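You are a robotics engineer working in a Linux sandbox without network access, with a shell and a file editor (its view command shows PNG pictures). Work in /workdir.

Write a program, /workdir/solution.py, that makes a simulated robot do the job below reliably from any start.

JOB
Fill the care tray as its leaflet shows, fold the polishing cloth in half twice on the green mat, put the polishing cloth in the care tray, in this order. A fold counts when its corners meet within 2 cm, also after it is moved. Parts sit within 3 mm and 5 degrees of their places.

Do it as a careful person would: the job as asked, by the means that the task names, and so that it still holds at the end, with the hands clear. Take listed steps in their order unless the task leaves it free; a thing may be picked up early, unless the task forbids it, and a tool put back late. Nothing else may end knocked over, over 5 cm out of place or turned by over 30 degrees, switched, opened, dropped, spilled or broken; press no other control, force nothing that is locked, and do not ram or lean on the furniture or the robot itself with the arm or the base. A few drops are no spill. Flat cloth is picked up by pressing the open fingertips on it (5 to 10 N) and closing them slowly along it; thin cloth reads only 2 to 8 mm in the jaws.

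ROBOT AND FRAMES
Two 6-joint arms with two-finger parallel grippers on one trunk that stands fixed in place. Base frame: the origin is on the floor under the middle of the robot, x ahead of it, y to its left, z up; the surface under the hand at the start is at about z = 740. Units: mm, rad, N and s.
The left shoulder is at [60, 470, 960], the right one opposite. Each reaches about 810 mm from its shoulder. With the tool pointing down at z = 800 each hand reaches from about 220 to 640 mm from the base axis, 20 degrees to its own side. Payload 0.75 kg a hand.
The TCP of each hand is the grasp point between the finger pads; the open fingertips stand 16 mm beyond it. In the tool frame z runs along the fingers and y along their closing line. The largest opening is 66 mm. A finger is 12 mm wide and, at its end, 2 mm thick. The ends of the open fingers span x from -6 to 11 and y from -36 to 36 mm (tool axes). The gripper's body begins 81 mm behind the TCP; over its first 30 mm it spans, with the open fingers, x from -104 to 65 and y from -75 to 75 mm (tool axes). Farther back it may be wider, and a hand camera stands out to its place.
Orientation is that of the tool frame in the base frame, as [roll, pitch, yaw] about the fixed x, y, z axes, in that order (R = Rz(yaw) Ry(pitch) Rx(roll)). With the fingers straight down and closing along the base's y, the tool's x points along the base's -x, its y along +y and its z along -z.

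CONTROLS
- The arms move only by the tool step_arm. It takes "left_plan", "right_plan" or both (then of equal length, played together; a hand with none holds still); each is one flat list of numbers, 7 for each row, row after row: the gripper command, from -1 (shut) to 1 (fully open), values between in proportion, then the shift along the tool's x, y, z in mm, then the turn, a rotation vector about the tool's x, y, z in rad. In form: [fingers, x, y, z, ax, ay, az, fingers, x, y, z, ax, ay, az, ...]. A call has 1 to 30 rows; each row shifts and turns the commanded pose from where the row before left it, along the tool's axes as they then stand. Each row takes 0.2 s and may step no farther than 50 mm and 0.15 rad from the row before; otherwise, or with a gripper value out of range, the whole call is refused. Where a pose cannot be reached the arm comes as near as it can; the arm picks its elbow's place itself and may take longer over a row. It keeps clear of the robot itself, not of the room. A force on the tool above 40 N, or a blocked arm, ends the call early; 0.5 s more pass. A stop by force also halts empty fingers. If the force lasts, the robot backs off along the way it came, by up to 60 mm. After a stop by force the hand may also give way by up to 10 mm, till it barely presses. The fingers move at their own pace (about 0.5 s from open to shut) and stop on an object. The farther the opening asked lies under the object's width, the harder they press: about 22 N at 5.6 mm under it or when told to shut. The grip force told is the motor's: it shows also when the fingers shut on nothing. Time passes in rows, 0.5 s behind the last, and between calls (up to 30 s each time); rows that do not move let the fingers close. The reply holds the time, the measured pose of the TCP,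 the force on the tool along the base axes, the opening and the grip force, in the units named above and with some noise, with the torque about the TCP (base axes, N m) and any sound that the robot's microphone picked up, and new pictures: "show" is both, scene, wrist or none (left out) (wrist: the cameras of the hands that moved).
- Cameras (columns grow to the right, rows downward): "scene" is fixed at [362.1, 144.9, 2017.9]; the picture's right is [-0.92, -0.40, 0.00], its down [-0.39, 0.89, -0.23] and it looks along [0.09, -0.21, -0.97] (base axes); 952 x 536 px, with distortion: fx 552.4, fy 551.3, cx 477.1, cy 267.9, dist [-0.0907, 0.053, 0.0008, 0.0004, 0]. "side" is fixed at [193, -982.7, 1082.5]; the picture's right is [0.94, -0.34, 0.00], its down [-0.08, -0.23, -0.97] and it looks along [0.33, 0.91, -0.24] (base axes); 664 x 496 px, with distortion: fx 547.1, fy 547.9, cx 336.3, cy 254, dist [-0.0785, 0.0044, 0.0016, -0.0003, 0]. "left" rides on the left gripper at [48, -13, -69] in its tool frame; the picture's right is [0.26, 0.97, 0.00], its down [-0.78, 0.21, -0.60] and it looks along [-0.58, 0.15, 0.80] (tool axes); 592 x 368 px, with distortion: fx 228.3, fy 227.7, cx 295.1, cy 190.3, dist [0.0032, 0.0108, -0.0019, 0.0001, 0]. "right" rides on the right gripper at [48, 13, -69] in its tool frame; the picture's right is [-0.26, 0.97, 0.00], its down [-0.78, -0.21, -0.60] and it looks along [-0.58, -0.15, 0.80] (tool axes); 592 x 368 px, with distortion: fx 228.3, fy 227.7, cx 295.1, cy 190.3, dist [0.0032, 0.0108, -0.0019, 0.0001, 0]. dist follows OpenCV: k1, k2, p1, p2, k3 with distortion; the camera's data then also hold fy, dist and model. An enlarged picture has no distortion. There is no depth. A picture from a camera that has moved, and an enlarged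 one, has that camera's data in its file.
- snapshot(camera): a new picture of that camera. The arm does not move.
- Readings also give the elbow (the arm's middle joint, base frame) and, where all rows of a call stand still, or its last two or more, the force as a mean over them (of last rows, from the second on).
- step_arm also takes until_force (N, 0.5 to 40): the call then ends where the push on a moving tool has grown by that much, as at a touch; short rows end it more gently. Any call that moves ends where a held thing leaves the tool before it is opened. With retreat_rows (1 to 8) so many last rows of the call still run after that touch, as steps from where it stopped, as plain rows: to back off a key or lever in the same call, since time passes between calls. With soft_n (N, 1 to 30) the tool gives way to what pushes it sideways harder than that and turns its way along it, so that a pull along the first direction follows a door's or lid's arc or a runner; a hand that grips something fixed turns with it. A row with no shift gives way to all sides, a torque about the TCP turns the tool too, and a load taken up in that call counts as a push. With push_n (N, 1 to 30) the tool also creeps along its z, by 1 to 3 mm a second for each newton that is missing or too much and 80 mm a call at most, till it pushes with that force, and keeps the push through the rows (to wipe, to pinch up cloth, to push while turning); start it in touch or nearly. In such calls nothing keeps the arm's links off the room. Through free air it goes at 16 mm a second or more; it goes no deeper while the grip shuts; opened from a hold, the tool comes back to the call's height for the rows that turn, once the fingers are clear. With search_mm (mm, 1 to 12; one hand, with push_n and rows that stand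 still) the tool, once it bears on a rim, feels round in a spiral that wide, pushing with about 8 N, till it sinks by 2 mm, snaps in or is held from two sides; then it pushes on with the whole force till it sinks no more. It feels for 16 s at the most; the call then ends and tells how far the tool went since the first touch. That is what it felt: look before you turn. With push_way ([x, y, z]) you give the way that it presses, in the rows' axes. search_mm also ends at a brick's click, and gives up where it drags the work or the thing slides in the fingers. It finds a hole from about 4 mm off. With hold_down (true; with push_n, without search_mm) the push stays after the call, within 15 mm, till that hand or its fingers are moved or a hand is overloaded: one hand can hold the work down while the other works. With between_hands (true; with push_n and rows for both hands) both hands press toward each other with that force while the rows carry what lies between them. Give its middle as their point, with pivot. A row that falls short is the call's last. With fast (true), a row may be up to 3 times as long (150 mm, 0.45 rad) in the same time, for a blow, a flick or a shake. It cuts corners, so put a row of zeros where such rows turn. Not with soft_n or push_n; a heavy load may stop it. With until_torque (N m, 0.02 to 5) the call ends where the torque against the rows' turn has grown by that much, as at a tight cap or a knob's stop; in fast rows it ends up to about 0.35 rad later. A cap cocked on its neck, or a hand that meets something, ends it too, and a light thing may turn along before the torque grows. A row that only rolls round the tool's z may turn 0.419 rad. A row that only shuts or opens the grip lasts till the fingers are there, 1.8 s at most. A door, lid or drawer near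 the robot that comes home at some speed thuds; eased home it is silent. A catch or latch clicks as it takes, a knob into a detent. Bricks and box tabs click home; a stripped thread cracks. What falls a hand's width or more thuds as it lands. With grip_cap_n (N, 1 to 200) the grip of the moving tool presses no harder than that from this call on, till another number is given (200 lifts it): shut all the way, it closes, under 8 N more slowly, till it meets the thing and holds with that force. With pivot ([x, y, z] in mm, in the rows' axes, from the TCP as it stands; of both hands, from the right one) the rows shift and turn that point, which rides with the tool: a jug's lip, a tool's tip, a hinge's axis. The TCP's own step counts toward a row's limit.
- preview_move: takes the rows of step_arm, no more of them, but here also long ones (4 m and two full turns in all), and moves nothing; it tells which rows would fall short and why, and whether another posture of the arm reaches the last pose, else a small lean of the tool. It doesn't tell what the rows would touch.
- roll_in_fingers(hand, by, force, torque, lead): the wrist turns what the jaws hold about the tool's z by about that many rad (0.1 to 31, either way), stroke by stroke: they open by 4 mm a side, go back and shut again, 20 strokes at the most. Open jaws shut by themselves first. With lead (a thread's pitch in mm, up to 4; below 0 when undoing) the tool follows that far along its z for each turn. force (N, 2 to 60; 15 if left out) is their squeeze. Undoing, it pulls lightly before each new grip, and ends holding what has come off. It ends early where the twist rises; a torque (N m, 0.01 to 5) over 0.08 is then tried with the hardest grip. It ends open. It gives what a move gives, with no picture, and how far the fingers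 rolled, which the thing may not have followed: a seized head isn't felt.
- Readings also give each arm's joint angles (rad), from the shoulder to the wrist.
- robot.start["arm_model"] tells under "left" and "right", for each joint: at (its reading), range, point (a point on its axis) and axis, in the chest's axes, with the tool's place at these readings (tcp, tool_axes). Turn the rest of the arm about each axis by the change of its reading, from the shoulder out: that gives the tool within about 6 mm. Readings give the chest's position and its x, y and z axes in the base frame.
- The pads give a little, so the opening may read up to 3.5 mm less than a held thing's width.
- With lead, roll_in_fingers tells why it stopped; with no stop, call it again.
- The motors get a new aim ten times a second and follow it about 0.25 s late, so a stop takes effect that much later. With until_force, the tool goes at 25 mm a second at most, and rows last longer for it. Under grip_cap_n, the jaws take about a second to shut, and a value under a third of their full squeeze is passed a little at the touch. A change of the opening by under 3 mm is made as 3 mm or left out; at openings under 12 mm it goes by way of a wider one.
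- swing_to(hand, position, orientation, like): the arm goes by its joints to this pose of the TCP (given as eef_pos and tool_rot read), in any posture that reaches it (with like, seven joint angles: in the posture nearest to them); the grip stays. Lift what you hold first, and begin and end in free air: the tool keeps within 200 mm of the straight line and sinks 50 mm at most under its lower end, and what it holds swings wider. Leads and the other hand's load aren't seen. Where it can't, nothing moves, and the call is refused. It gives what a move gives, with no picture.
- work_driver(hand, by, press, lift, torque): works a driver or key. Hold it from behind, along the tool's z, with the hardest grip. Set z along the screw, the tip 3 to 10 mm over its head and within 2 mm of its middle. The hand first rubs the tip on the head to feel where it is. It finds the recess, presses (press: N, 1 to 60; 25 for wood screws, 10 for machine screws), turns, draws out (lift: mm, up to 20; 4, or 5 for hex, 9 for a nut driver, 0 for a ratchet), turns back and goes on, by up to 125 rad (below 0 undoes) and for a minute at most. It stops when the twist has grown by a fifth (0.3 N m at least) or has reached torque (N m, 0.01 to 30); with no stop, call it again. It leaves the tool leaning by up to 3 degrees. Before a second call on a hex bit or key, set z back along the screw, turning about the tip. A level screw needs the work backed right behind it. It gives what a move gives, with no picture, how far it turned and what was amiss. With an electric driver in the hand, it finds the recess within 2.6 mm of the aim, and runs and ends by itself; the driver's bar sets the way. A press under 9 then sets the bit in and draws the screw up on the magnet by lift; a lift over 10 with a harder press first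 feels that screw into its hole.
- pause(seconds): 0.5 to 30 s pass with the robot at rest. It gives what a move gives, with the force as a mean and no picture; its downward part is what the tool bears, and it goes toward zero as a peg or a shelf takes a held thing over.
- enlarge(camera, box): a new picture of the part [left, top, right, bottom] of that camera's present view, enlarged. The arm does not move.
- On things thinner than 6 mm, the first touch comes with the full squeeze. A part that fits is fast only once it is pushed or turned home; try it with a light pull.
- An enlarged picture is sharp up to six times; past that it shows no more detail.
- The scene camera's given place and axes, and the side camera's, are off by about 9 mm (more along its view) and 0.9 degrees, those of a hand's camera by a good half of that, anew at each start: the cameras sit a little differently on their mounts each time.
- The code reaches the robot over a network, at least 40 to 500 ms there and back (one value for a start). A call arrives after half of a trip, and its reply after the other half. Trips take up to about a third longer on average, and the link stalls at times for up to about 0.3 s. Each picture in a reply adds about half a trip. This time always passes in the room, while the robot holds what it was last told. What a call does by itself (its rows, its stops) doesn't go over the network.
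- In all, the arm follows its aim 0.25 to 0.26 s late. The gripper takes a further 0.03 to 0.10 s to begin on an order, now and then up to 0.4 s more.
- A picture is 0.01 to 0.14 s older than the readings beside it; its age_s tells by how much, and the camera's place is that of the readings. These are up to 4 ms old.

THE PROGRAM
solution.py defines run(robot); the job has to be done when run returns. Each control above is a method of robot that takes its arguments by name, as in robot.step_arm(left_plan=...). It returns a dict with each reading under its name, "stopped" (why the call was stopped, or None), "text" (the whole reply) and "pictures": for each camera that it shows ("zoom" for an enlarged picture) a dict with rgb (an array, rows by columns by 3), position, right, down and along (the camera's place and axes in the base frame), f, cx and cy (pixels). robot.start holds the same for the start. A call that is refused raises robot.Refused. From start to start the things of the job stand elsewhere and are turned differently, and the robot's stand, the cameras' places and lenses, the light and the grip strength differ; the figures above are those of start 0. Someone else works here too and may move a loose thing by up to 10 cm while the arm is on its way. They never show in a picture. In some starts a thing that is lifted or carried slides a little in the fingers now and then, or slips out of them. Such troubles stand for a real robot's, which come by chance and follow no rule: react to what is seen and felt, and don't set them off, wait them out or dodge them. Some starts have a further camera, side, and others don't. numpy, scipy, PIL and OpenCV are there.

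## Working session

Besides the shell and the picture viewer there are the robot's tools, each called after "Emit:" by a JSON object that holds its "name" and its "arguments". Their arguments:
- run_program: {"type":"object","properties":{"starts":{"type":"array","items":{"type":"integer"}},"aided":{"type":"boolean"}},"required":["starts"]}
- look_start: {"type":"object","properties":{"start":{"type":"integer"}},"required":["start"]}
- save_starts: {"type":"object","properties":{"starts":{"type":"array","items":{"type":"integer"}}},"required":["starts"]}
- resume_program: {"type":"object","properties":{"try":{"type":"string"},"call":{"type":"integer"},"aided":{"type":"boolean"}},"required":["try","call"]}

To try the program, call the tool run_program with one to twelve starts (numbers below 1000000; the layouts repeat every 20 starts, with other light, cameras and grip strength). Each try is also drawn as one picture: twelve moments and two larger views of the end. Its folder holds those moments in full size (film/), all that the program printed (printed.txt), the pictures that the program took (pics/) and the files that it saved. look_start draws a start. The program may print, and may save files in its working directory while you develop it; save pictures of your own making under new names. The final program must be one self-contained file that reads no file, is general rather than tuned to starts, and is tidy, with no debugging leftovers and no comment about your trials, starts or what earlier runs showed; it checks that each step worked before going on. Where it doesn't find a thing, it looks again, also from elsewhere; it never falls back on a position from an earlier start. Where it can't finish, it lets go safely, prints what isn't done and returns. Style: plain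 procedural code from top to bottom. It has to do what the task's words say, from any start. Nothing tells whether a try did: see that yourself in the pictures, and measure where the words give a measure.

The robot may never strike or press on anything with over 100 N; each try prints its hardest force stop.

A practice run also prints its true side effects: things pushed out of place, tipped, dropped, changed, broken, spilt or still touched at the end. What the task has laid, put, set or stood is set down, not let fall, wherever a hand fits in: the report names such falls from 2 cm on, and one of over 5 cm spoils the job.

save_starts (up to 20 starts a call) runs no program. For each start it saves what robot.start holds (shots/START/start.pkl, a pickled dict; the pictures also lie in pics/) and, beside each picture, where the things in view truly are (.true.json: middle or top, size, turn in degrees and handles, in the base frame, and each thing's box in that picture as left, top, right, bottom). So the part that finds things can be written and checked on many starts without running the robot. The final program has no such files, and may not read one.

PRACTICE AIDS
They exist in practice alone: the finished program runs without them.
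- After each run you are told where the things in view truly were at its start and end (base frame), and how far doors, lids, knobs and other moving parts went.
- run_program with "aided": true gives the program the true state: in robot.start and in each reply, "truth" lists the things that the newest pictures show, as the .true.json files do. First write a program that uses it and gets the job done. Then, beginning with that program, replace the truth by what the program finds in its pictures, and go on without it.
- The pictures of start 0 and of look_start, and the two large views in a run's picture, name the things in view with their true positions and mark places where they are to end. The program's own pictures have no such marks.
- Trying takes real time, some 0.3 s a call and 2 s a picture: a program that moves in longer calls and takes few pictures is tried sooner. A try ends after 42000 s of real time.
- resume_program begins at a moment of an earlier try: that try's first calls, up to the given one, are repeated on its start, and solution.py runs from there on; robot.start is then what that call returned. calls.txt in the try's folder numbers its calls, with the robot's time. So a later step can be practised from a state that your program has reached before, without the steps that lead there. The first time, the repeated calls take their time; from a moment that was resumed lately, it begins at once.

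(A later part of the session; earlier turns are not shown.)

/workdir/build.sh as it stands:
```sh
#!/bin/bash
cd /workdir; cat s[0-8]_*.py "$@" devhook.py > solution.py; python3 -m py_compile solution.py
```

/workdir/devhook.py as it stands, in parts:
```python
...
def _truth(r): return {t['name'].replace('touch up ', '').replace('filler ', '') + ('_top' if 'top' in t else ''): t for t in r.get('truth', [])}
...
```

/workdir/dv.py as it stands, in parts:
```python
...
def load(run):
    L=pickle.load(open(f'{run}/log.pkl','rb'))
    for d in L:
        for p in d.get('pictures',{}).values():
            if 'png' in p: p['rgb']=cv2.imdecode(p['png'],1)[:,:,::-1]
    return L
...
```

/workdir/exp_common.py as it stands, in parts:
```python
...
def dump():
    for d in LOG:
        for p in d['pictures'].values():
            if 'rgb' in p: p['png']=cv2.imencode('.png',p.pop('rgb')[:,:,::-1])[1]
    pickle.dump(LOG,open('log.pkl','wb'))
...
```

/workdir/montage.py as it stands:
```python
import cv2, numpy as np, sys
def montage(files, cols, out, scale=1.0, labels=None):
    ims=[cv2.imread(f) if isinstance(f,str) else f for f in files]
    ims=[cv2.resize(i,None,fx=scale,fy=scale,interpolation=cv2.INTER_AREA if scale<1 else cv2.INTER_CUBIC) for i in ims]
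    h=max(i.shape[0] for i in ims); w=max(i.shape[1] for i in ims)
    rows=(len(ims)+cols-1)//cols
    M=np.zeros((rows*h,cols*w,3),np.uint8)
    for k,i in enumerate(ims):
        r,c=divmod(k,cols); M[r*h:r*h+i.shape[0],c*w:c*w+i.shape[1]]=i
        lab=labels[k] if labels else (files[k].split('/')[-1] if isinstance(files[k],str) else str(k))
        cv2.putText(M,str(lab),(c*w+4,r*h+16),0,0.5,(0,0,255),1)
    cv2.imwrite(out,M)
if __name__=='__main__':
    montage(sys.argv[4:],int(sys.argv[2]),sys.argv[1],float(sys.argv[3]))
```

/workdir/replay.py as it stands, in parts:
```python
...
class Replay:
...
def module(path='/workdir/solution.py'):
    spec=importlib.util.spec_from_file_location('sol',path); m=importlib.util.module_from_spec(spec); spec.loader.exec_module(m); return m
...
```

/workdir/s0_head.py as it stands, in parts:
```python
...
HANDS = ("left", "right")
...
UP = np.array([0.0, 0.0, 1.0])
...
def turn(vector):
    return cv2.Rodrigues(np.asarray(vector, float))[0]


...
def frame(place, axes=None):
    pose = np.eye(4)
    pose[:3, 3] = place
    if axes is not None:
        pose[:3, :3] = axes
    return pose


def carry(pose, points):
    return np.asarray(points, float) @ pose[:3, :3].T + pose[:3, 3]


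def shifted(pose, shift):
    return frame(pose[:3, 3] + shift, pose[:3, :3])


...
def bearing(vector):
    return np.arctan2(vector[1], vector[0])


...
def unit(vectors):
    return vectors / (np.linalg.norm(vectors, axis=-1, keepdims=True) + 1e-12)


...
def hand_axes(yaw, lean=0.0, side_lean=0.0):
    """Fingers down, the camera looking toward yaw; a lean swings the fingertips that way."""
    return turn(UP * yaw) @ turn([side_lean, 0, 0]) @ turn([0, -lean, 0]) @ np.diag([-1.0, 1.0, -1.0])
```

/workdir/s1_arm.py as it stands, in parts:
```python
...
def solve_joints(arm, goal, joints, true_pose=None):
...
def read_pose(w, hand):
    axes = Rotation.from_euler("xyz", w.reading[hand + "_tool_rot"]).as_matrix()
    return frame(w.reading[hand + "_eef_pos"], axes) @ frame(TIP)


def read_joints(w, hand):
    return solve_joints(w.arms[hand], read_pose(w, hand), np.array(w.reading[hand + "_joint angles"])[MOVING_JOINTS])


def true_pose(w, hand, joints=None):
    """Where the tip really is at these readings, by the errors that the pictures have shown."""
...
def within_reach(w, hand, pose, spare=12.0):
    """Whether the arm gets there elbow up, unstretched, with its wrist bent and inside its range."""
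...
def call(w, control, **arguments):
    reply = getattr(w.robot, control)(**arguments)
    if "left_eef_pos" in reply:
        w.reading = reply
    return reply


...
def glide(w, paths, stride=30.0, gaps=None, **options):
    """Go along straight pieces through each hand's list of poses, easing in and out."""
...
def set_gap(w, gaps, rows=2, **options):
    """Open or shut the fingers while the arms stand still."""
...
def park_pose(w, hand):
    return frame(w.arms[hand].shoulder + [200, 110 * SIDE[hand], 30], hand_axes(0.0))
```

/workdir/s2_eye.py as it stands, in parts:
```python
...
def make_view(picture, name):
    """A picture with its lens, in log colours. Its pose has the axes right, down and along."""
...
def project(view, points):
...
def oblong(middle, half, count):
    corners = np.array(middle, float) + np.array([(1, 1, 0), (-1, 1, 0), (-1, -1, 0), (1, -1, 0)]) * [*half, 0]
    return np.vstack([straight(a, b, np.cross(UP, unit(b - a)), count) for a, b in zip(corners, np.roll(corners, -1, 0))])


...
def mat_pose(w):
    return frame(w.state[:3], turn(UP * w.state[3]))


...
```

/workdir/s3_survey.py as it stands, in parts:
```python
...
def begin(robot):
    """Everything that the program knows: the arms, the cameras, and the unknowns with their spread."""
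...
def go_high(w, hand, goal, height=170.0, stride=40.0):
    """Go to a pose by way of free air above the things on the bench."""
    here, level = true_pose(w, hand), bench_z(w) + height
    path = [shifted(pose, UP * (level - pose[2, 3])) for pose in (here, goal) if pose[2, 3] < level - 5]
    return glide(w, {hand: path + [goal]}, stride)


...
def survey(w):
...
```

```bash
cd /workdir && cat > d4.py <<'EOF'
import sys
from replay import *
m=module(); R=Replay(int(sys.argv[1])); hand=sys.argv[2]
w=m.begin(R); arm=w.arms[hand]
p0=m.read_pose(w,hand)@m.frame(-m.TIP)
cmd=m.frame(p0[:3,3]+[0,0,5],m.hand_axes(0))
print(p0)
qc=m.read_joints(w,hand); prev=None
for i,(n,kw,r) in enumerate(R.log[1:],1):
    if 'left_eef_pos' not in r: continue
    w.reading=r
    rows=np.reshape(kw.get(hand+'_plan',[]),(-1,7))
    for row in rows:
        cmd=cmd@m.frame(row[1:4],m.turn(row[4:]))
    q=m.read_joints(w,hand); qc=m.solve_joints(arm,cmd@m.frame(m.TIP),q)
    if prev is not None and i>=int(sys.argv[3]):
        print(i,n[:4],len(rows),'%.1f'%(r['time_s']-prev[2]),'dc',np.degrees(qc-prev[0]),'dq',np.degrees(q-prev[1]),'c-q',np.degrees(qc-q))
    prev=qc,q,r['time_s']
EOF
python3 d4.py 8 right 30
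```

```text
[[  -1.     -0.01   -0.01  325.4 ]
 [  -0.01    1.     -0.01 -136.3 ]
 [   0.01   -0.01   -1.   1013.2 ]
 [   0.      0.      0.      1.  ]]
30 step 10 3.0 dc [  3.45 -15.04  11.35   4.92  14.71  35.92] dq [  3.44 -13.66  11.64   4.26  13.73  35.95] c-q [ 0.12 -1.66  0.43  0.36  0.21  0.42]
32 step 12 3.3 dc [  0.09   4.93   2.3   -0.85 -20.93 -47.51] dq [  0.4    3.41   2.43  -0.44 -20.23 -47.13] c-q [-0.19 -0.15  0.3  -0.05 -0.49  0.04]
34 step 16 4.1 dc [  2.3   -6.01 -12.04  -8.24  40.49  71.46] dq [  2.29  -4.73 -11.38  -8.49  40.02  70.74] c-q [-0.18 -1.43 -0.36  0.2  -0.02  0.77]
36 step 20 5.0 dc [ -19.68   -5.97   21.13   11.21  -23.25 -120.37] dq [ -19.64   -7.01   20.28   11.31  -22.87 -119.82] c-q [-0.22 -0.38  0.5   0.1  -0.4   0.22]
38 step 12 3.3 dc [ -7.34 -16.62  17.75  11.71   2.85  42.37] dq [ -7.37 -15.82  17.52  11.68   2.94  42.37] c-q [-0.19 -1.18  0.73  0.13 -0.48  0.22]
40 step 19 4.7 dc [ -6.34  13.91 -15.78 -17.76  -2.61 -93.41] dq [ -6.26  13.02 -14.82 -17.64  -2.54 -92.83] c-q [-0.27 -0.29 -0.24  0.01 -0.56 -0.36]
42 step 18 4.6 dc [  7.5   -1.88   2.47   6.21 -22.76  89.28] dq [  6.96  -0.78   1.95   6.77 -22.84  88.05] c-q [ 0.28 -1.39  0.29 -0.55 -0.47  0.87]
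44 step 8 2.6 dc [ -6.52 -26.    31.58   4.07   9.89 -28.63] dq [ -6.47 -26.33  31.26   3.86   9.22 -28.57] c-q [ 0.23 -1.07  0.61 -0.34  0.19  0.8 ]
46 step 15 3.9 dc [ 12.46  23.02 -25.35  -3.89   9.97  84.99] dq [ 12.37  21.97 -24.2   -4.33  10.13  85.19] c-q [ 0.32 -0.01 -0.54  0.11  0.03  0.61]
48 step 18 4.5 dc [ -28.26   17.5   -33.06   10.53   26.07 -119.33] dq [ -27.64   18.05  -33.87   10.76   26.43 -118.41] c-q [-0.3  -0.57  0.27 -0.12 -0.32 -0.32]
50 step 16 4.2 dc [-40.89 -46.47  42.16 -11.4   -6.74  35.45] dq [-40.71 -45.87  41.96 -11.24  -7.18  34.72] c-q [-0.48 -1.18  0.46 -0.28  0.13  0.41]
51 step 18 4.3 dc [ 46.76  37.61  -1.43   1.33 -35.57 125.23] dq [ 46.48  36.63  -1.76   1.23 -34.72 125.42] c-q [-0.2  -0.19  0.79 -0.18 -0.72  0.22]
52 step 1 0.8 dc [-0.24 -0.91  0.32 -0.6  -0.17  0.13] dq [-0.02  0.02  0.28 -0.37 -0.15 -0.06] c-q [-0.42 -1.13  0.84 -0.4  -0.74  0.4 ]
53 step 1 0.8 dc [-0.06 -0.29  0.04 -0.21 -0.03  0.11] dq [-0.35 -0.01  0.01 -0.   -0.   -0.07] c-q [-0.12 -1.41  0.86 -0.61 -0.77  0.58]
54 step 1 0.9 dc [ 0.3  -0.28  0.03 -0.21 -0.03  0.16] dq [ 0.03 -0.25  0.25 -0.45 -0.25  0.24] c-q [ 0.14 -1.44  0.64 -0.38 -0.54  0.5 ]
55 step 1 0.9 dc [ 0.26 -0.04 -0.6   0.24  0.3  -0.3 ] dq [ 0.32 -0.03 -0.    0.03  0.2   0.02] c-q [ 0.08 -1.44  0.04 -0.16 -0.44  0.19]
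56 step 1 0.8 dc [-0.23 -0.   -0.22  0.22  0.02 -0.11] dq [ 0.06 -0.11 -0.12 -0.04  0.06  0.09] c-q [-0.21 -1.33 -0.06  0.09 -0.48 -0.  ]
57 step 1 0.9 dc [-0.12  0.4  -0.1   0.25 -0.14 -0.2 ] dq [-0.04  0.02 -0.22  0.36 -0.06 -0.29] c-q [-0.29 -0.95  0.06 -0.01 -0.56  0.09]
58 step 1 0.8 dc [-0.08  0.34  0.4  -0.24  0.09  0.3 ] dq [ 0.02  0.01 -0.06 -0.03 -0.12  0.16] c-q [-0.39 -0.62  0.52 -0.22 -0.35  0.23]
59 step 1 0.9 dc [-0.1   1.34  0.51 -0.07 -1.64 -0.26] dq [-0.02  1.02  0.2  -0.36 -1.24 -0.03] c-q [-0.46 -0.29  0.83  0.07 -0.76  0.01]
60 step 1 0.8 dc [-0.07 -3.97 -1.33  0.26  4.52  0.02] dq [-0.18 -2.49 -0.62  0.3   3.82 -0.17] c-q [-0.36 -1.78  0.12  0.04 -0.06  0.19]
61 step 30 6.7 dc [  17.94   -0.22    1.33   -1.     -0.09 -131.54] dq [  17.33   -1.87    0.85   -0.71    0.58 -131.77] c-q [ 0.25 -0.13  0.6  -0.25 -0.73  0.42]
62 step 1 0.9 dc [ 0.26  2.88  0.73 -0.05 -3.33  0.21] dq [ 0.2   2.83  0.68 -0.01 -3.58  0.12] c-q [ 0.31 -0.09  0.65 -0.29 -0.47  0.51]
63 step 1 0.9 dc [ 0.06  0.    0.01 -0.03  0.3  -0.12] dq [ 0.19  0.19  0.02 -0.09 -0.12 -0.03] c-q [ 0.18 -0.27  0.63 -0.23 -0.05  0.42]
64 step 1 0.8 dc [-0.24 -0.66 -0.06  0.19  0.4   0.01] dq [-0.03  0.01 -0.01  0.04  0.65 -0.05] c-q [-0.03 -0.94  0.58 -0.07 -0.3   0.48]
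65 step 1 0.9 dc [-0.1  -0.25 -0.02  0.04 -0.3   0.12] dq [-0.   -0.02  0.03  0.   -0.01 -0.  ] c-q [-0.12 -1.17  0.53 -0.03 -0.59  0.6 ]
66 step 1 0.8 dc [-0.09 -0.18 -0.13  0.01 -0.25  0.06] dq [-0.02 -0.04  0.04 -0.12 -0.07  0.47] c-q [-0.2  -1.31  0.37  0.1  -0.77  0.18]
67 step 1 0.9 dc [-0.08 -0.14 -0.25  0.14 -0.18 -0.42] dq [ 0.03  0.03 -0.11  0.02 -0.05  0.01] c-q [-0.31 -1.49  0.23  0.21 -0.89 -0.25]
68 step 1 0.8 dc [-0.11 -0.17  0.13  0.12 -0.13 -0.43] dq [-0.02 -0.05  0.02 -0.   -0.16 -0.65] c-q [-0.4  -1.61  0.34  0.34 -0.85 -0.03]
69 step 1 0.9 dc [-0.09 -0.12  0.05  0.12  0.14  0.3 ] dq [-0.41 -0.16  0.01  0.43  0.02 -0.31] c-q [-0.08 -1.57  0.38  0.03 -0.72  0.58]
70 step 1 0.9 dc [ 0.33  2.11  0.57 -0.31 -1.65  0.54] dq [ 0.02  0.49  0.28 -0.07 -1.46  0.26] c-q [ 0.23  0.04  0.67 -0.21 -0.91  0.86]
71 step 1 0.8 dc [ 0.31 -3.53 -1.56 -0.23  4.64  0.26] dq [ 0.32 -2.2  -0.98 -0.37  4.23  0.74] c-q [ 0.22 -1.29  0.09 -0.07 -0.49  0.38]
72 step 16 3.9 dc [-6.89  7.36 -6.53  0.61  0.13 56.34] dq [-6.26  5.95 -7.19  0.41  0.76 56.47] c-q [-0.41  0.12  0.75  0.13 -1.11  0.25]
73 step 1 0.9 dc [-0.3   0.61 -0.02  0.07 -0.27 -0.29] dq [-0.28  0.65  0.19 -0.04 -0.51  0.02] c-q [-0.43  0.09  0.54  0.24 -0.88 -0.06]
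74 step 1 0.8 dc [-0.02 -0.16 -0.57  0.11  0.3  -0.29] dq [-0.27  0.02  0.    0.58  0.   -0.77] c-q [-0.18 -0.09 -0.03 -0.23 -0.58  0.42]
75 step 1 0.9 dc [ 0.26 -0.23 -0.2  -0.48  0.24  0.49] dq [ 0.07  0.05 -0.23 -0.66  0.18  0.63] c-q [ 0.01 -0.38 -0.   -0.05 -0.52  0.28]
76 step 1 0.8 dc [ 0.18 -0.41  0.12  0.24  0.06 -0.3 ] dq [ 0.07  0.04 -0.03  0.08  0.16 -0.21] c-q [ 0.12 -0.82  0.15  0.11 -0.62  0.18]
77 step 1 0.9 dc [ 0.11 -0.15  0.22  0.11 -0.3   0.2 ] dq [ 0.28 -0.06 -0.01  0.06 -0.14  0.12] c-q [-0.05 -0.91  0.37  0.16 -0.78  0.26]
78 step 1 0.9 dc [-0.24 -0.09  0.26  0.05  0.13 -0.2 ] dq [ 0.04  0.01 -0.01 -0.06 -0.1   0.02] c-q [-0.33 -1.01  0.65  0.26 -0.55  0.04]
79 step 1 0.8 dc [-0.21 -0.1   0.09  0.1   0.17 -0.09] dq [-0.13 -0.03  0.02 -0.    0.01 -0.13] c-q [-0.41 -1.09  0.71  0.37 -0.39  0.09]
80 step 1 0.9 dc [-0.07  1.91  0.36  0.12 -1.55  0.14] dq [-0.14  0.88  0.38  0.4  -1.24 -0.16] c-q [-0.34 -0.06  0.7   0.09 -0.7   0.39]
81 step 1 0.8 dc [ 0.2  -3.82 -1.58 -0.32  4.3   0.23] dq [ 0.01 -2.36 -0.66 -0.16  3.89  0.12] c-q [-0.16 -1.51 -0.23 -0.07 -0.3   0.49]
82 step 21 4.9 dc [-0.52  5.6  -4.7   0.37 -0.82 92.04] dq [-0.75  3.99 -5.36  0.45 -0.43 92.18] c-q [ 0.07  0.1   0.43 -0.15 -0.69  0.35]
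83 step 1 0.9 dc [ 0.25  0.75  0.05 -0.2  -0.06  0.19] dq [ 0.38  0.98  0.02 -0.36 -0.11  0.07] c-q [-0.07 -0.12  0.46  0.01 -0.64  0.47]
84 step 1 0.8 dc [-0.24 -0.82  0.04  0.23  0.16  0.01] dq [-0.01  0.07 -0.09  0.06  0.12  0.06] c-q [-0.29 -1.01  0.59  0.19 -0.61  0.42]
85 step 1 0.9 dc [-0.12 -0.3   0.13  0.09 -0.16 -0.19] dq [-0.31 -0.    0.02  0.54 -0.07 -0.32] c-q [-0.11 -1.31  0.7  -0.26 -0.7   0.55]
86 step 1 0.9 dc [ 0.24 -0.3   0.11 -0.45 -0.01  0.28] dq [ 0.03 -0.09  0.09 -0.26 -0.05  0.31] c-q [ 0.11 -1.53  0.72 -0.45 -0.65  0.51]
87 step 1 0.8 dc [ 0.16 -0.21  0.02 -0.19  0.13 -0.16] dq [ 0.11 -0.03  0.03 -0.14  0.06 -0.08] c-q [ 0.16 -1.71  0.71 -0.5  -0.58  0.43]
88 step 1 0.9 dc [ 0.05 -0.18 -0.04 -0.05 -0.06  0.12] dq [ 0.19 -0.4   0.17 -0.49 -0.04  0.11] c-q [ 0.02 -1.49  0.5  -0.05 -0.6   0.44]
89 step 1 0.8 dc [-0.25  0.76 -0.56  0.46  0.07 -0.27] dq [ 0.06  0.03 -0.02  0.4  -0.03  0.02] c-q [-0.28 -0.76 -0.03 -0.   -0.5   0.15]
90 step 1 0.9 dc [-0.2   1.19  0.49  0.05 -1.45 -0.12] dq [-0.19  0.51  0.04  0.17 -1.58 -0.38] c-q [-0.29 -0.08  0.43 -0.12 -0.37  0.41]
91 step 1 0.8 dc [-0.   -3.05 -1.31 -0.26  4.12  0.33] dq [-0.22 -1.42 -0.67 -0.01  3.68  0.1 ] c-q [-0.07 -1.72 -0.21 -0.37  0.08  0.65]
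92 step 27 6.1 dc [ -15.87   -3.89   10.99   -0.78   -6.11 -140.34] dq [ -15.68   -5.28    9.81   -0.86   -5.1  -140.23] c-q [-0.27 -0.33  0.97 -0.29 -0.94  0.53]
93 step 1 0.9 dc [ 0.24  0.55  0.47  0.19 -0.73  0.16] dq [-0.02  0.38  0.89  0.04 -1.27 -0.03] c-q [-0.   -0.16  0.55 -0.15 -0.39  0.71]
94 step 1 0.9 dc [ 0.14  0.15 -0.6   0.03  0.56  0.17] dq [ 0.21  0.36 -0.08  0.01  0.35  0.16] c-q [-0.08 -0.36  0.02 -0.12 -0.18  0.72]
95 step 1 0.9 dc [-0.24 -0.73 -0.35  0.    0.21  0.02] dq [-0.06  0.05 -0.45  0.1   0.5   0.28] c-q [-0.25 -1.14  0.13 -0.22 -0.47  0.46]
96 step 1 0.8 dc [-0.01 -0.25  0.38 -0.23 -0.3  -0.29] dq [ 0.07 -0.01 -0.04 -0.29 -0.04 -0.13] c-q [-0.33 -1.38  0.55 -0.16 -0.73  0.29]
97 step 1 0.9 dc [-0.08 -0.24  0.22  0.24 -0.26 -0.15] dq [-0.01 -0.1   0.06  0.25 -0.44 -0.42] c-q [-0.41 -1.52  0.7  -0.16 -0.55  0.56]
98 step 1 0.8 dc [-0.07 -0.14  0.09 -0.18  0.3   0.3 ] dq [-0.22 -0.17  0.25  0.07 -0.05 -0.1 ] c-q [-0.26 -1.5   0.54 -0.42 -0.19  0.97]
99 step 1 0.9 dc [ 0.24  0.1  -0.56 -0.13  0.24  0.38] dq [-0.01  0.05 -0.1  -0.11  0.45  0.47] c-q [-0.   -1.45  0.08 -0.44 -0.4   0.88]
100 step 1 0.8 dc [ 0.16  1.94  0.85 -0.02 -1.75 -0.29] dq [ 0.18  0.49  0.37 -0.22 -1.65  0.13] c-q [-0.03  0.01  0.56 -0.24 -0.5   0.46]
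101 step 1 0.9 dc [-0.04 -3.46 -1.62  0.28  4.47 -0.25] dq [ 0.12 -1.92 -1.1  -0.05  4.37  0.14] c-q [-0.2  -1.53  0.04  0.09 -0.41  0.07]
102 step 11 2.9 dc [22.14  2.28  1.41  0.6  -3.01 54.09] dq [22.05  0.46  1.33  0.64 -2.99 53.58] c-q [-0.1   0.29  0.13  0.04 -0.42  0.58]
103 step 1 0.8 dc [-0.31  0.78 -0.59 -0.15  0.09  0.05] dq [-0.14  0.8   0.05  0.15 -0.06 -0.02] c-q [-0.27  0.27 -0.51 -0.26 -0.27  0.65]
104 step 1 0.9 dc [-0.16 -0.08 -0.42 -0.2   0.2   0.08] dq [-0.2   0.28 -0.68 -0.09  0.29  0.05] c-q [-0.24 -0.09 -0.25 -0.37 -0.36  0.68]
105 step 1 0.8 dc [ 0.12 -0.83  0.6  -0.11 -0.3   0.04] dq [-0.03  0.03 -0.13 -0.43  0.01  0.26] c-q [-0.08 -0.94  0.48 -0.05 -0.67  0.46]
106 step 1 0.9 dc [ 0.13 -0.32  0.39  0.33 -0.22 -0.3 ] dq [ 0.   -0.02  0.44  0.23 -0.37 -0.05] c-q [ 0.04 -1.24  0.44  0.04 -0.52  0.2 ]
107 step 1 0.8 dc [ 0.06 -0.31 -0.16  0.09  0.3  -0.19] dq [-0.03 -0.18  0.03  0.03  0.07 -0.04] c-q [ 0.12 -1.37  0.24  0.11 -0.29  0.06]
108 step 1 0.9 dc [ 0.09 -0.13 -0.28  0.07  0.08 -0.14] dq [-0.04 -0.14 -0.01  0.23  0.39 -0.65] c-q [ 0.25 -1.36 -0.03 -0.06 -0.6   0.56]
109 step 1 0.9 dc [ 0.13  0.04 -0.16 -0.25 -0.31  0.51] dq [ 0.41 -0.05 -0.2  -0.39 -0.07  0.85] c-q [-0.04 -1.27  0.01  0.08 -0.84  0.23]
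110 step 1 0.8 dc [-0.29  2.01  0.9   0.26 -1.68 -0.36] dq [-0.03  0.49  0.62  0.02 -2.   -0.21] c-q [-0.29  0.25  0.28  0.32 -0.52  0.07]
111 step 1 0.9 dc [-0.27 -3.4  -1.57  0.18  4.5  -0.13] dq [-0.28 -1.85 -0.81  0.3   3.74 -0.1 ] c-q [-0.28 -1.3  -0.48  0.2   0.24  0.05]
```

```bash
cd /workdir
sed -i 's/^FRICTION = .*/FRICTION = np.radians([0.2, 0.68, 0.35, 0.2, 0.2, 0.2])   # how far a joint trails its aim/' s0_head.py; ./build.sh t1.py
cat > d5.py <<'EOF'
import sys,json
from replay import *
m=module()
class R: pass
for s in range(20):
    st=pickle.load(open(f'shots/{s}/start.pkl','rb')); R.start=st; w=m.begin(R)
    T=json.load(open(f'shots/{s}/pics/000_scene.true.json'))['things']
    mat=[t for t in T if t['name']=='green mat'][0]['top']
    c=[t for t in T if t['name']=='polishing cloth']
    if not c: print(s,'no cloth'); continue
    C=np.array(c[0]['own_corners']); mid=C.mean(0)
    out=[]
    for p in C:
        h='left' if p[1]>mid[1] else 'right'
        g=p+m.unit(mid-p)*25; y=m.bearing(g-w.arms[h].shoulder)
        L=[l for l in range(0,80,2) if m.within_reach(w,h,m.frame(g,m.hand_axes(y,np.radians(l))),6)]
        L0=[l for l in range(0,80,2) if m.within_reach(w,h,m.frame(g,m.hand_axes(0,np.radians(l))),6)]
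        out.append(f'{h[0]}({p[0]:.0f},{p[1]:.0f}) {min(L,default=None)}/{min(L0,default=None)}')
    print(s,mat[:2],'side' in st['pictures'] and np.round(st['pictures']['side']['position']),' '.join(out))
EOF
python3 d5.py
```

```text
0 [520.0, -115.0] [ 193. -983. 1082.] l(380,14) 0/0 r(398,-263) 0/0 r(683,-231) 16/18 l(668,24) 46/None
1 [470.0, -65.0] [ 213. -879. 1319.] l(330,98) 0/0 r(348,-179) 0/0 r(633,-147) 14/16 l(618,108) 18/22
2 [470.0, -15.0] [  -78. -1143.  1330.] l(321,93) 0/0 r(353,-183) 0/0 r(636,-136) 16/20 l(608,118) 14/18
3 [470.0, 35.0] [ 228. -834. 1229.] l(339,185) 0/0 r(331,-93) 0/0 r(618,-87) 20/26 l(627,168) 10/12
4 [470.0, -15.0] [  56.  799. 1158.] l(334,118) 0/0 r(335,-160) 0/0 r(622,-145) 12/14 l(622,111) 18/22
5 [420.0, -15.0] [ 136.  871. 1206.] l(283,133) 0/0 r(280,-144) 0/0 r(566,-134) 2/2 l(571,122) 4/6
6 [470.0, -15.0] [ 178. -868. 1160.] l(311,129) 0/0 r(326,-149) 0/0 r(612,-120) 14/16 l(600,136) 8/10
7 [420.0, 35.0] [  266. -1142.  1424.] l(266,169) 0/0 r(299,-106) 0/0 r(582,-58) 16/22 l(553,196) 0/0
8 [470.0, 85.0] [ 244.  971. 1198.] l(327,214) 0/0 r(349,-63) 0/0 r(634,-27) 34/56 l(615,228) 0/0
9 [470.0, -15.0] [ 188.  867. 1263.] l(315,85) 0/0 r(351,-191) 0/0 r(633,-140) 14/18 l(602,114) 14/16
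10 [470.0, 35.0] [ 110. -816. 1217.] l(338,196) 0/0 r(339,-82) 0/0 r(625,-67) 26/34 l(626,188) 8/8
11 [470.0, -15.0] [  373. -1229.  1288.] l(320,100) 0/0 r(332,-177) 0/0 r(617,-151) 10/12 l(608,104) 16/20
12 [470.0, -15.0] [ 442. -871. 1260.] l(323,108) 0/0 r(340,-169) 0/0 r(626,-137) 14/16 l(611,118) 14/18
13 [520.0, -15.0] [ 265. -875. 1202.] l(375,96) 0/0 r(394,-181) 0/0 r(679,-148) 26/30 l(664,108) 28/36
14 [470.0, 35.0] [   81. -1170.  1207.] l(332,190) 0/0 r(351,-87) 0/0 r(636,-54) 30/42 l(621,202) 4/6
15 [520.0, 35.0] [ 120. -820. 1100.] l(364,198) 0/0 r(387,-79) 0/0 r(671,-41) 42/None l(651,214) 10/12
16 [470.0, -15.0] [  44. -840. 1176.] l(310,94) 0/0 r(356,-180) 0/0 r(636,-119) 18/22 l(595,134) 8/10
17 [470.0, -15.0] [ 362. -910. 1184.] l(307,110) 0/0 r(327,-166) 0/0 r(612,-132) 12/14 l(595,123) 10/12
18 [470.0, -15.0] [   64. -1196.  1321.] l(305,122) 0/0 r(346,-153) 0/0 r(627,-97) 20/24 l(591,157) 4/6
19 [470.0, -15.0] [  267. -1204.  1355.] l(330,107) 0/0 r(341,-171) 0/0 r(627,-146) 12/16 l(619,110) 18/22
```

```bash
cd /workdir && cat >> devhook.py <<'EOF'
def _save(w, name):
    d = dict(vars(w)); n = len(w.robot.log) - 1 + getattr(w, 'calls0', 0); d.pop('robot'); d.pop('reading'); d['calls0'] = n
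    _pickle.dump(d, open(f'ckpt_{name}.pkl', 'wb')); print('checkpoint', name, 'after call', n)
def _load(robot, run, name):
    import glob
    w = SimpleNamespace(**_pickle.load(open(glob.glob(f'/workdir/runs/{run:03d}_*/ckpt_{name}.pkl')[0], 'rb')))
    w.robot, w.reading = robot, robot.start
    return w
def _snap(w, cam='scene', around=None):
    if around is None: return call(w, 'snapshot', camera=cam)
    v = make_view(w.sidepic, cam) if cam == 'side' else w.lenses[cam]
    v.pose = v.told
    px = project(v, around); size = np.array(v.rgb.shape[1::-1]); half = size / 2 * np.clip((np.ptp(px, axis=0) / size).max(), 1 / 6, 0.9)
    mid = np.clip((px.min(0) + px.max(0)) / 2, half, size - half)
    return call(w, 'enlarge', camera=cam, box=[float(x) for x in np.r_[mid - half, mid + half]])
def _state(w, hands=HANDS):
    return ' '.join(f"{h[0]}: p{true_pose(w, h)[:3, 3].round(1)} F{np.array(w.reading[h + '_force'])} gap {w.reading[h + '_finger_gap']} {w.reading[h + '_finger_force']}" for h in hands)
EOF
cat > t2.py <<'EOF'

def run(robot):
    w = begin(robot); w.sidepic = robot.start['pictures'].get('side')
    survey(w)
    print('mat', w.state[:3], np.degrees(w.state[3]), 'tray', w.state[4:6], np.degrees(w.state[6]))
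    _save(w, 'survey')
EOF
./build.sh t2.py
```

```text
(no output)
```

Emit:
{"name": "run_program", "arguments": {"starts": [12,0], "aided": true}}

```text
start 12: the program ran to its end; ended at 102 s after 50 calls; force stops 0; side effects: none; picture: runs/009_start12/film.png
truly, at the start (base frame, mm): polish tin middle [421.0, 244.0, 758.0], turned 155.0 degrees; oil bottle middle [331.0, 229.0, 784.0], turned -67.0 degrees; wax brush middle [479.0, 377.0, 781.0], turned -111.0 degrees; beech touch up pen middle [500.0, 220.0, 792.0], turned -90.0 degrees; white touch up pen middle [500.0, 300.0, 792.0], turned -90.0 degrees; beech filler stick middle [665.0, 277.0, 770.0], turned -81.0 degrees; white filler stick middle [698.0, 192.0, 770.0], turned -148.0 degrees; polishing cloth middle [475.0, -19.0, 744.0], its own corners [[323.0, 108.0, 743.0], [340.0, -169.0, 743.0], [626.0, -137.0, 743.0], [611.0, 118.0, 743.0]], 94% lying open; green mat top [470.0, -15.0, 742.0], turned -90.0 degrees; care tray top [526.0, -320.0, 744.0], turned -90.0 degrees; care tray middle [470.0, -320.0, 755.0], turned -90.0 degrees; small drawer box middle [570.0, 580.0, 762.0], turned -90.0 degrees
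truly, at the end (base frame, mm): polish tin middle [421.0, 244.0, 758.0], turned 155.0 degrees; oil bottle middle [331.0, 229.0, 784.0], turned -67.0 degrees; wax brush middle [479.0, 377.0, 781.0], turned -111.0 degrees; beech touch up pen middle [500.0, 220.0, 792.0], turned -90.0 degrees; white touch up pen middle [500.0, 300.0, 792.0], turned -90.0 degrees; beech filler stick middle [665.0, 277.0, 770.0], turned -81.0 degrees; white filler stick middle [698.0, 192.0, 770.0], turned -148.0 degrees; polishing cloth middle [475.0, -19.0, 744.0], its own corners [[323.0, 108.0, 743.0], [340.0, -169.0, 743.0], [626.0, -137.0, 743.0], [611.0, 118.0, 743.0]], 94% lying open; green mat top [470.0, -15.0, 742.0], turned -90.0 degrees; care tray top [526.0, -320.0, 744.0], turned -90.0 degrees; riser side middle [365.0, -630.0, 780.0], turned 90.0 degrees; riser divider middle [435.0, -630.0, 780.0], turned 90.0 degrees; riser side middle [505.0, -630.0, 780.0], turned 90.0 degrees; care tray middle [470.0, -320.0, 755.0], turned -90.0 degrees; small drawer box middle [570.0, 580.0, 762.0], turned -90.0 degrees
mat [475.13 -20.47 739.6 ] -0.3951909386185879 tray [ 471.62 -326.  ] -0.2803062855120734
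checkpoint survey after call 50
cpu 2.6

start 0: the program ran to its end; ended at 94 s after 48 calls; force stops 0; side effects: none; picture: runs/009_start0/film.png
truly, at the start (base frame, mm): polish tin middle [408.0, 77.0, 759.0], turned 51.0 degrees; oil bottle middle [417.0, 250.0, 784.0], turned 156.0 degrees; wax brush middle [477.0, 109.0, 781.0], turned 90.0 degrees; beech touch up pen middle [550.0, 120.0, 792.0], turned -90.0 degrees; white touch up pen middle [550.0, 200.0, 792.0], turned -90.0 degrees; beech filler stick middle [453.0, 163.0, 770.0], turned -41.0 degrees; white filler stick middle [630.0, 123.0, 770.0], turned 21.0 degrees; polishing cloth middle [532.0, -113.0, 744.0], its own corners [[380.0, 14.0, 743.0], [398.0, -263.0, 743.0], [683.0, -231.0, 743.0], [668.0, 24.0, 743.0]], 94% lying open; green mat top [520.0, -115.0, 742.0], turned -90.0 degrees; care tray top [576.0, -420.0, 744.0], turned -90.0 degrees; care tray middle [520.0, -420.0, 755.0], turned -90.0 degrees; small drawer box middle [620.0, 480.0, 762.0], turned -90.0 degrees
truly, at the end (base frame, mm): polish tin middle [408.0, 77.0, 759.0], turned 51.0 degrees; oil bottle middle [417.0, 250.0, 784.0], turned 156.0 degrees; wax brush middle [477.0, 109.0, 781.0], turned 90.0 degrees; beech touch up pen middle [550.0, 120.0, 792.0], turned -90.0 degrees; white touch up pen middle [550.0, 200.0, 792.0], turned -90.0 degrees; beech filler stick middle [453.0, 163.0, 770.0], turned -41.0 degrees; white filler stick middle [630.0, 123.0, 770.0], turned 21.0 degrees; polishing cloth middle [532.0, -113.0, 744.0], its own corners [[380.0, 14.0, 743.0], [398.0, -263.0, 743.0], [683.0, -231.0, 743.0], [668.0, 24.0, 743.0]], 94% lying open; green mat top [520.0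, -115.0, 742.0], turned -90.0 degrees; care tray top [576.0, -420.0, 744.0], turned -90.0 degrees; riser side middle [415.0, -730.0, 780.0], turned 90.0 degrees; riser divider middle [485.0, -730.0, 780.0], turned 90.0 degrees; care tray middle [520.0, -420.0, 755.0], turned -90.0 degrees; riser side middle [555.0, -730.0, 780.0], turned 90.0 degrees
mat [ 518.22 -117.96  739.48] -0.28192195561201744 tray [ 515.46 -423.11] -0.13305527521965313
checkpoint survey after call 48
cpu 2.4
```

```bash
cd /workdir && python3 - <<'EOF'
s=open('devhook.py').read()
s=s.replace("""glob.glob(f'/workdir/runs/{run:03d}_*/ckpt_{name}.pkl')[0]""","""glob.glob(f'/workdir/runs/{run}/ckpt_{name}.pkl')[0]""")
s+='''def _mine(w, r, p):
    m = _truth(r).get('green mat_top'); w.true_mat = m['top'] if m else w.true_mat
    return carry(mat_pose(w), np.array(p, float) - w.true_mat + [0, 0, 2])
def _corners(w, note=''):
    r = _snap(w, 'scene', carry(mat_pose(w), oblong((0, -100, 0), (200, 330), 2)[:, 0])); c = _truth(r).get('polishing cloth')
    if c is None: print(note, 'cloth not seen'); return None
    C = _mine(w, r, c['own_corners']); print(note, C.round().astype(int).tolist(), {k: v for k, v in c.items() if k not in ('own_corners', 'box', 'name')}); return C
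def _side(w):
    if w.sidepic is not None: _snap(w, 'side', carry(mat_pose(w), oblong((0, -100, 50), (200, 200), 2)[:, 0]))
'''
open('devhook.py','w').write(s)
EOF
cat > c1.py <<'EOF'

def pinch(w, hand, spot, axes, opening, force=6):
    go_high(w, hand, frame(spot + UP * 25, axes), 130)
    set_gap(w, {hand: opening})
    glide(w, {hand: [frame(spot + UP * 8, axes)]}, 10)
    print(glide(w, {hand: [frame(spot - UP * 10, axes)]}, 3, until_force=3), _state(w, [hand]))
    gaps = np.r_[[opening] * 5, np.arange(opening - 3.5, 0, -3.5), 0, 0, 0]
    print(set_gap(w, {hand: gaps}, push_n=force, push_way=[float(v) for v in -axes[2]]), _state(w, [hand]))

def run(robot):
    w = _load(robot, '009_start12', 'survey')
    NL, NR, FR, FL = _corners(w, 'start')
    G = 36
    grips = {}
    for hand, far, near, other in (('left', FL, NL, FR), ('right', FR, NR, FL)):
        spot = far + unit(near - far) * 14 + unit(other - far) * (G / 2 + 7)
        yaw = bearing(far - near)
        lean = next(l for l in np.radians(np.arange(15, 70, 2)) if within_reach(w, hand, frame(spot, hand_axes(yaw, l))))
        print(hand, spot, np.degrees([yaw, lean]))
        pinch(w, hand, spot, hand_axes(yaw, lean), G)
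        grips[hand] = spot, near + unit(far - near) * 14 + unit(other - far) * (G / 2 + 7), yaw, lean
        _snap(w, hand)
    _side(w); _corners(w, 'pinched')
    _save(w, 'pinched')
    def pose(hand, s):
        a, b, yaw, lean = grips[hand]
        p = a + (b - a) * (1 - np.cos(np.pi * s)) / 2 + UP * (95 * np.sin(np.pi * s) + 8 * s)
        return frame(p, hand_axes(yaw, lean + (np.radians(45) - lean) * s))
    for part in (np.linspace(0, .25, 6), np.linspace(.25, .5, 6), np.linspace(.5, .75, 6), np.linspace(.75, 1, 6)):
        print(glide(w, {h: [pose(h, s) for s in part[1:]] for h in HANDS}, 15), _state(w))
        _side(w)
    _snap(w, 'left'); _corners(w, 'down')
    set_gap(w, {h: np.linspace(4, G, 6) for h in HANDS})
    glide(w, {h: [shifted(pose(h, 1), [-30, 0, 40]), shifted(pose(h, 1), [-30, 0, 140])] for h in HANDS}, 15)
    _side(w)
    glide(w, {h: [park_pose(w, h)] for h in HANDS})
    _corners(w, 'end')
EOF
./build.sh c1.py
```

```text
(no output)
```

Emit:
{"name": "resume_program", "arguments": {"try": "009_start12", "call": 50, "aided": true}}

```text
start 12: the program ran to its end; ended at 172 s after 30 calls; force stops 0; side effects: none; picture: runs/010_start12/film.png
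truly, at the start (base frame, mm): polish tin middle [421.0, 244.0, 758.0], turned 155.0 degrees; oil bottle middle [331.0, 229.0, 784.0], turned -67.0 degrees; wax brush middle [479.0, 377.0, 781.0], turned -111.0 degrees; beech touch up pen middle [500.0, 220.0, 792.0], turned -90.0 degrees; white touch up pen middle [500.0, 300.0, 792.0], turned -90.0 degrees; beech filler stick middle [665.0, 277.0, 770.0], turned -81.0 degrees; white filler stick middle [698.0, 192.0, 770.0], turned -148.0 degrees; polishing cloth middle [475.0, -19.0, 744.0], its own corners [[323.0, 108.0, 743.0], [340.0, -169.0, 743.0], [626.0, -137.0, 743.0], [611.0, 118.0, 743.0]], 94% lying open; green mat top [470.0, -15.0, 742.0], turned -90.0 degrees; care tray top [526.0, -320.0, 744.0], turned -90.0 degrees; care tray middle [470.0, -320.0, 755.0], turned -90.0 degrees; small drawer box middle [570.0, 580.0, 762.0], turned -90.0 degrees
truly, at the end (base frame, mm): polish tin middle [421.0, 244.0, 758.0], turned 155.0 degrees; oil bottle middle [331.0, 229.0, 784.0], turned -67.0 degrees; wax brush middle [479.0, 377.0, 781.0], turned -111.0 degrees; beech touch up pen middle [500.0, 220.0, 792.0], turned -90.0 degrees; white touch up pen middle [500.0, 300.0, 792.0], turned -90.0 degrees; beech filler stick middle [665.0, 277.0, 770.0], turned -81.0 degrees; white filler stick middle [698.0, 192.0, 770.0], turned -148.0 degrees; polishing cloth middle [378.0, -28.0, 746.0], its own corners [[339.0, 122.0, 743.0], [350.0, -167.0, 743.0], [378.0, -167.0, 754.0], [347.0, 102.0, 747.0]], 46% lying open; green mat top [470.0, -15.0, 742.0], turned -90.0 degrees; care tray top [526.0, -320.0, 744.0], turned -90.0 degrees; riser side middle [365.0, -630.0, 780.0], turned 90.0 degrees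; riser divider middle [435.0, -630.0, 780.0], turned 90.0 degrees; riser side middle [505.0, -630.0, 780.0], turned 90.0 degrees; care tray middle [470.0, -320.0, 755.0], turned -90.0 degrees; small drawer box middle [570.0, 580.0, 762.0], turned -90.0 degrees
start [[329, 104, 743], [344, -174, 743], [630, -144, 743], [617, 112, 743]] {'centre': [475.0, -19.0, 744.0], 'corners': [[323.0, 108.0, 743.0], [340.0, -169.0, 743.0], [626.0, -137.0, 743.0], [611.0, 118.0, 743.0]], 'top_z': 767.0, 'lies_open': 0.94}
left [604.34  86.2  742.6 ] [ 1.59 27.  ]
stopped in row 3 (left hand): the force on the tool changed by as much as was asked; the commanded pose now lies on the row's line, as far along as the tool got l: p[604.7  87.1 747.9] F[-0.5  0.   2.4] gap 36.0 0.0
None l: p[610.4  86.1 748.2] F[-2.2  2.7  8.6] gap 3.2 7.9
right [ 615.06 -120.04  742.6 ] [ 5.99 21.  ]
stopped in row 4 (right hand): the force on the tool changed by as much as was asked; the commanded pose now lies on the row's line, as far along as the tool got r: p[ 615.2 -121.3  745.8] F[-3.1 -1.7  3.5] gap 36.0 0.0
None r: p[ 620.8 -120.8  745.9] F[ 1.4 -0.3  9.4] gap 2.9 7.2
pinched [[347, 119, 743], [351, -170, 743], [636, -135, 743], [618, 98, 746]] {'centre': [486.0, -17.0, 744.0], 'corners': [[341.0, 124.0, 743.0], [347.0, -165.0, 743.0], [632.0, -128.0, 743.0], [612.0, 104.0, 746.0]], 'top_z': 763.0, 'lies_open': 0.92}
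checkpoint pinched after call 65
None l: p[565.4  86.  810. ] F[ 5.7 -6.5 -2.5] gap 2.9 6.7 r: p[ 570.7 -120.3  800.2] F[ 6.   4.3 -1.7] gap 2.5 7.1
None l: p[472.2  79.4 842.9] F[ 3.4 -6.1 -2.5] gap 2.9 6.9 r: p[ 482.3 -128.3  843.9] F[ 2.9  4.8 -1.6] gap 2.5 6.9
None l: p[379.2  73.9 823.8] F[ 0.6 -4.9  0.3] gap 2.9 7.5 r: p[ 391.4 -136.   820.5] F[ 1.2  5.9 -0.6] gap 2.9 7.0
None l: p[340.   72.6 755.7] F[-0.4 -6.2  1.3] gap 3.2 7.2 r: p[ 351.7 -140.   753.2] F[-1.1  6.8  1.3] gap 2.9 7.8
down [[346, 118, 743], [351, -170, 743], [372, -143, 745], [349, 83, 756]] {'centre': [377.0, -25.0, 746.0], 'corners': [[309.0, 89.0, 751.0], [347.0, -165.0, 743.0], [455.0, -157.0, 754.0], [432.0, 121.0, 756.0]], 'top_z': 771.0, 'lies_open': 0.44}
end [[345, 117, 743], [354, -172, 743], [382, -172, 754], [353, 97, 747]] {'centre': [378.0, -28.0, 746.0], 'corners': [[319.0, 106.0, 748.0], [343.0, -176.0, 756.0], [459.0, -157.0, 750.0], [430.0, 121.0, 757.0]], 'top_z': 761.0, 'lies_open': 0.46}
cpu 1.1
```

```bash
cd /workdir && ls runs/010_start12/pics/*.png && python3 montage.py v/a.png 3 0.85 $(ls runs/010_start12/pics/*.png | grep -v '/000_' | tail -12)
```

```text
runs/010_start12/pics/064_zoom.png
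runs/010_start12/pics/072_left.png
runs/010_start12/pics/080_right.png
runs/010_start12/pics/081_zoom.png
runs/010_start12/pics/082_zoom.png
runs/010_start12/pics/084_zoom.png
runs/010_start12/pics/086_zoom.png
runs/010_start12/pics/089_zoom.png
runs/010_start12/pics/091_zoom.png
runs/010_start12/pics/092_left.png
runs/010_start12/pics/093_zoom.png
runs/010_start12/pics/097_zoom.png
runs/010_start12/pics/099_zoom.png
```

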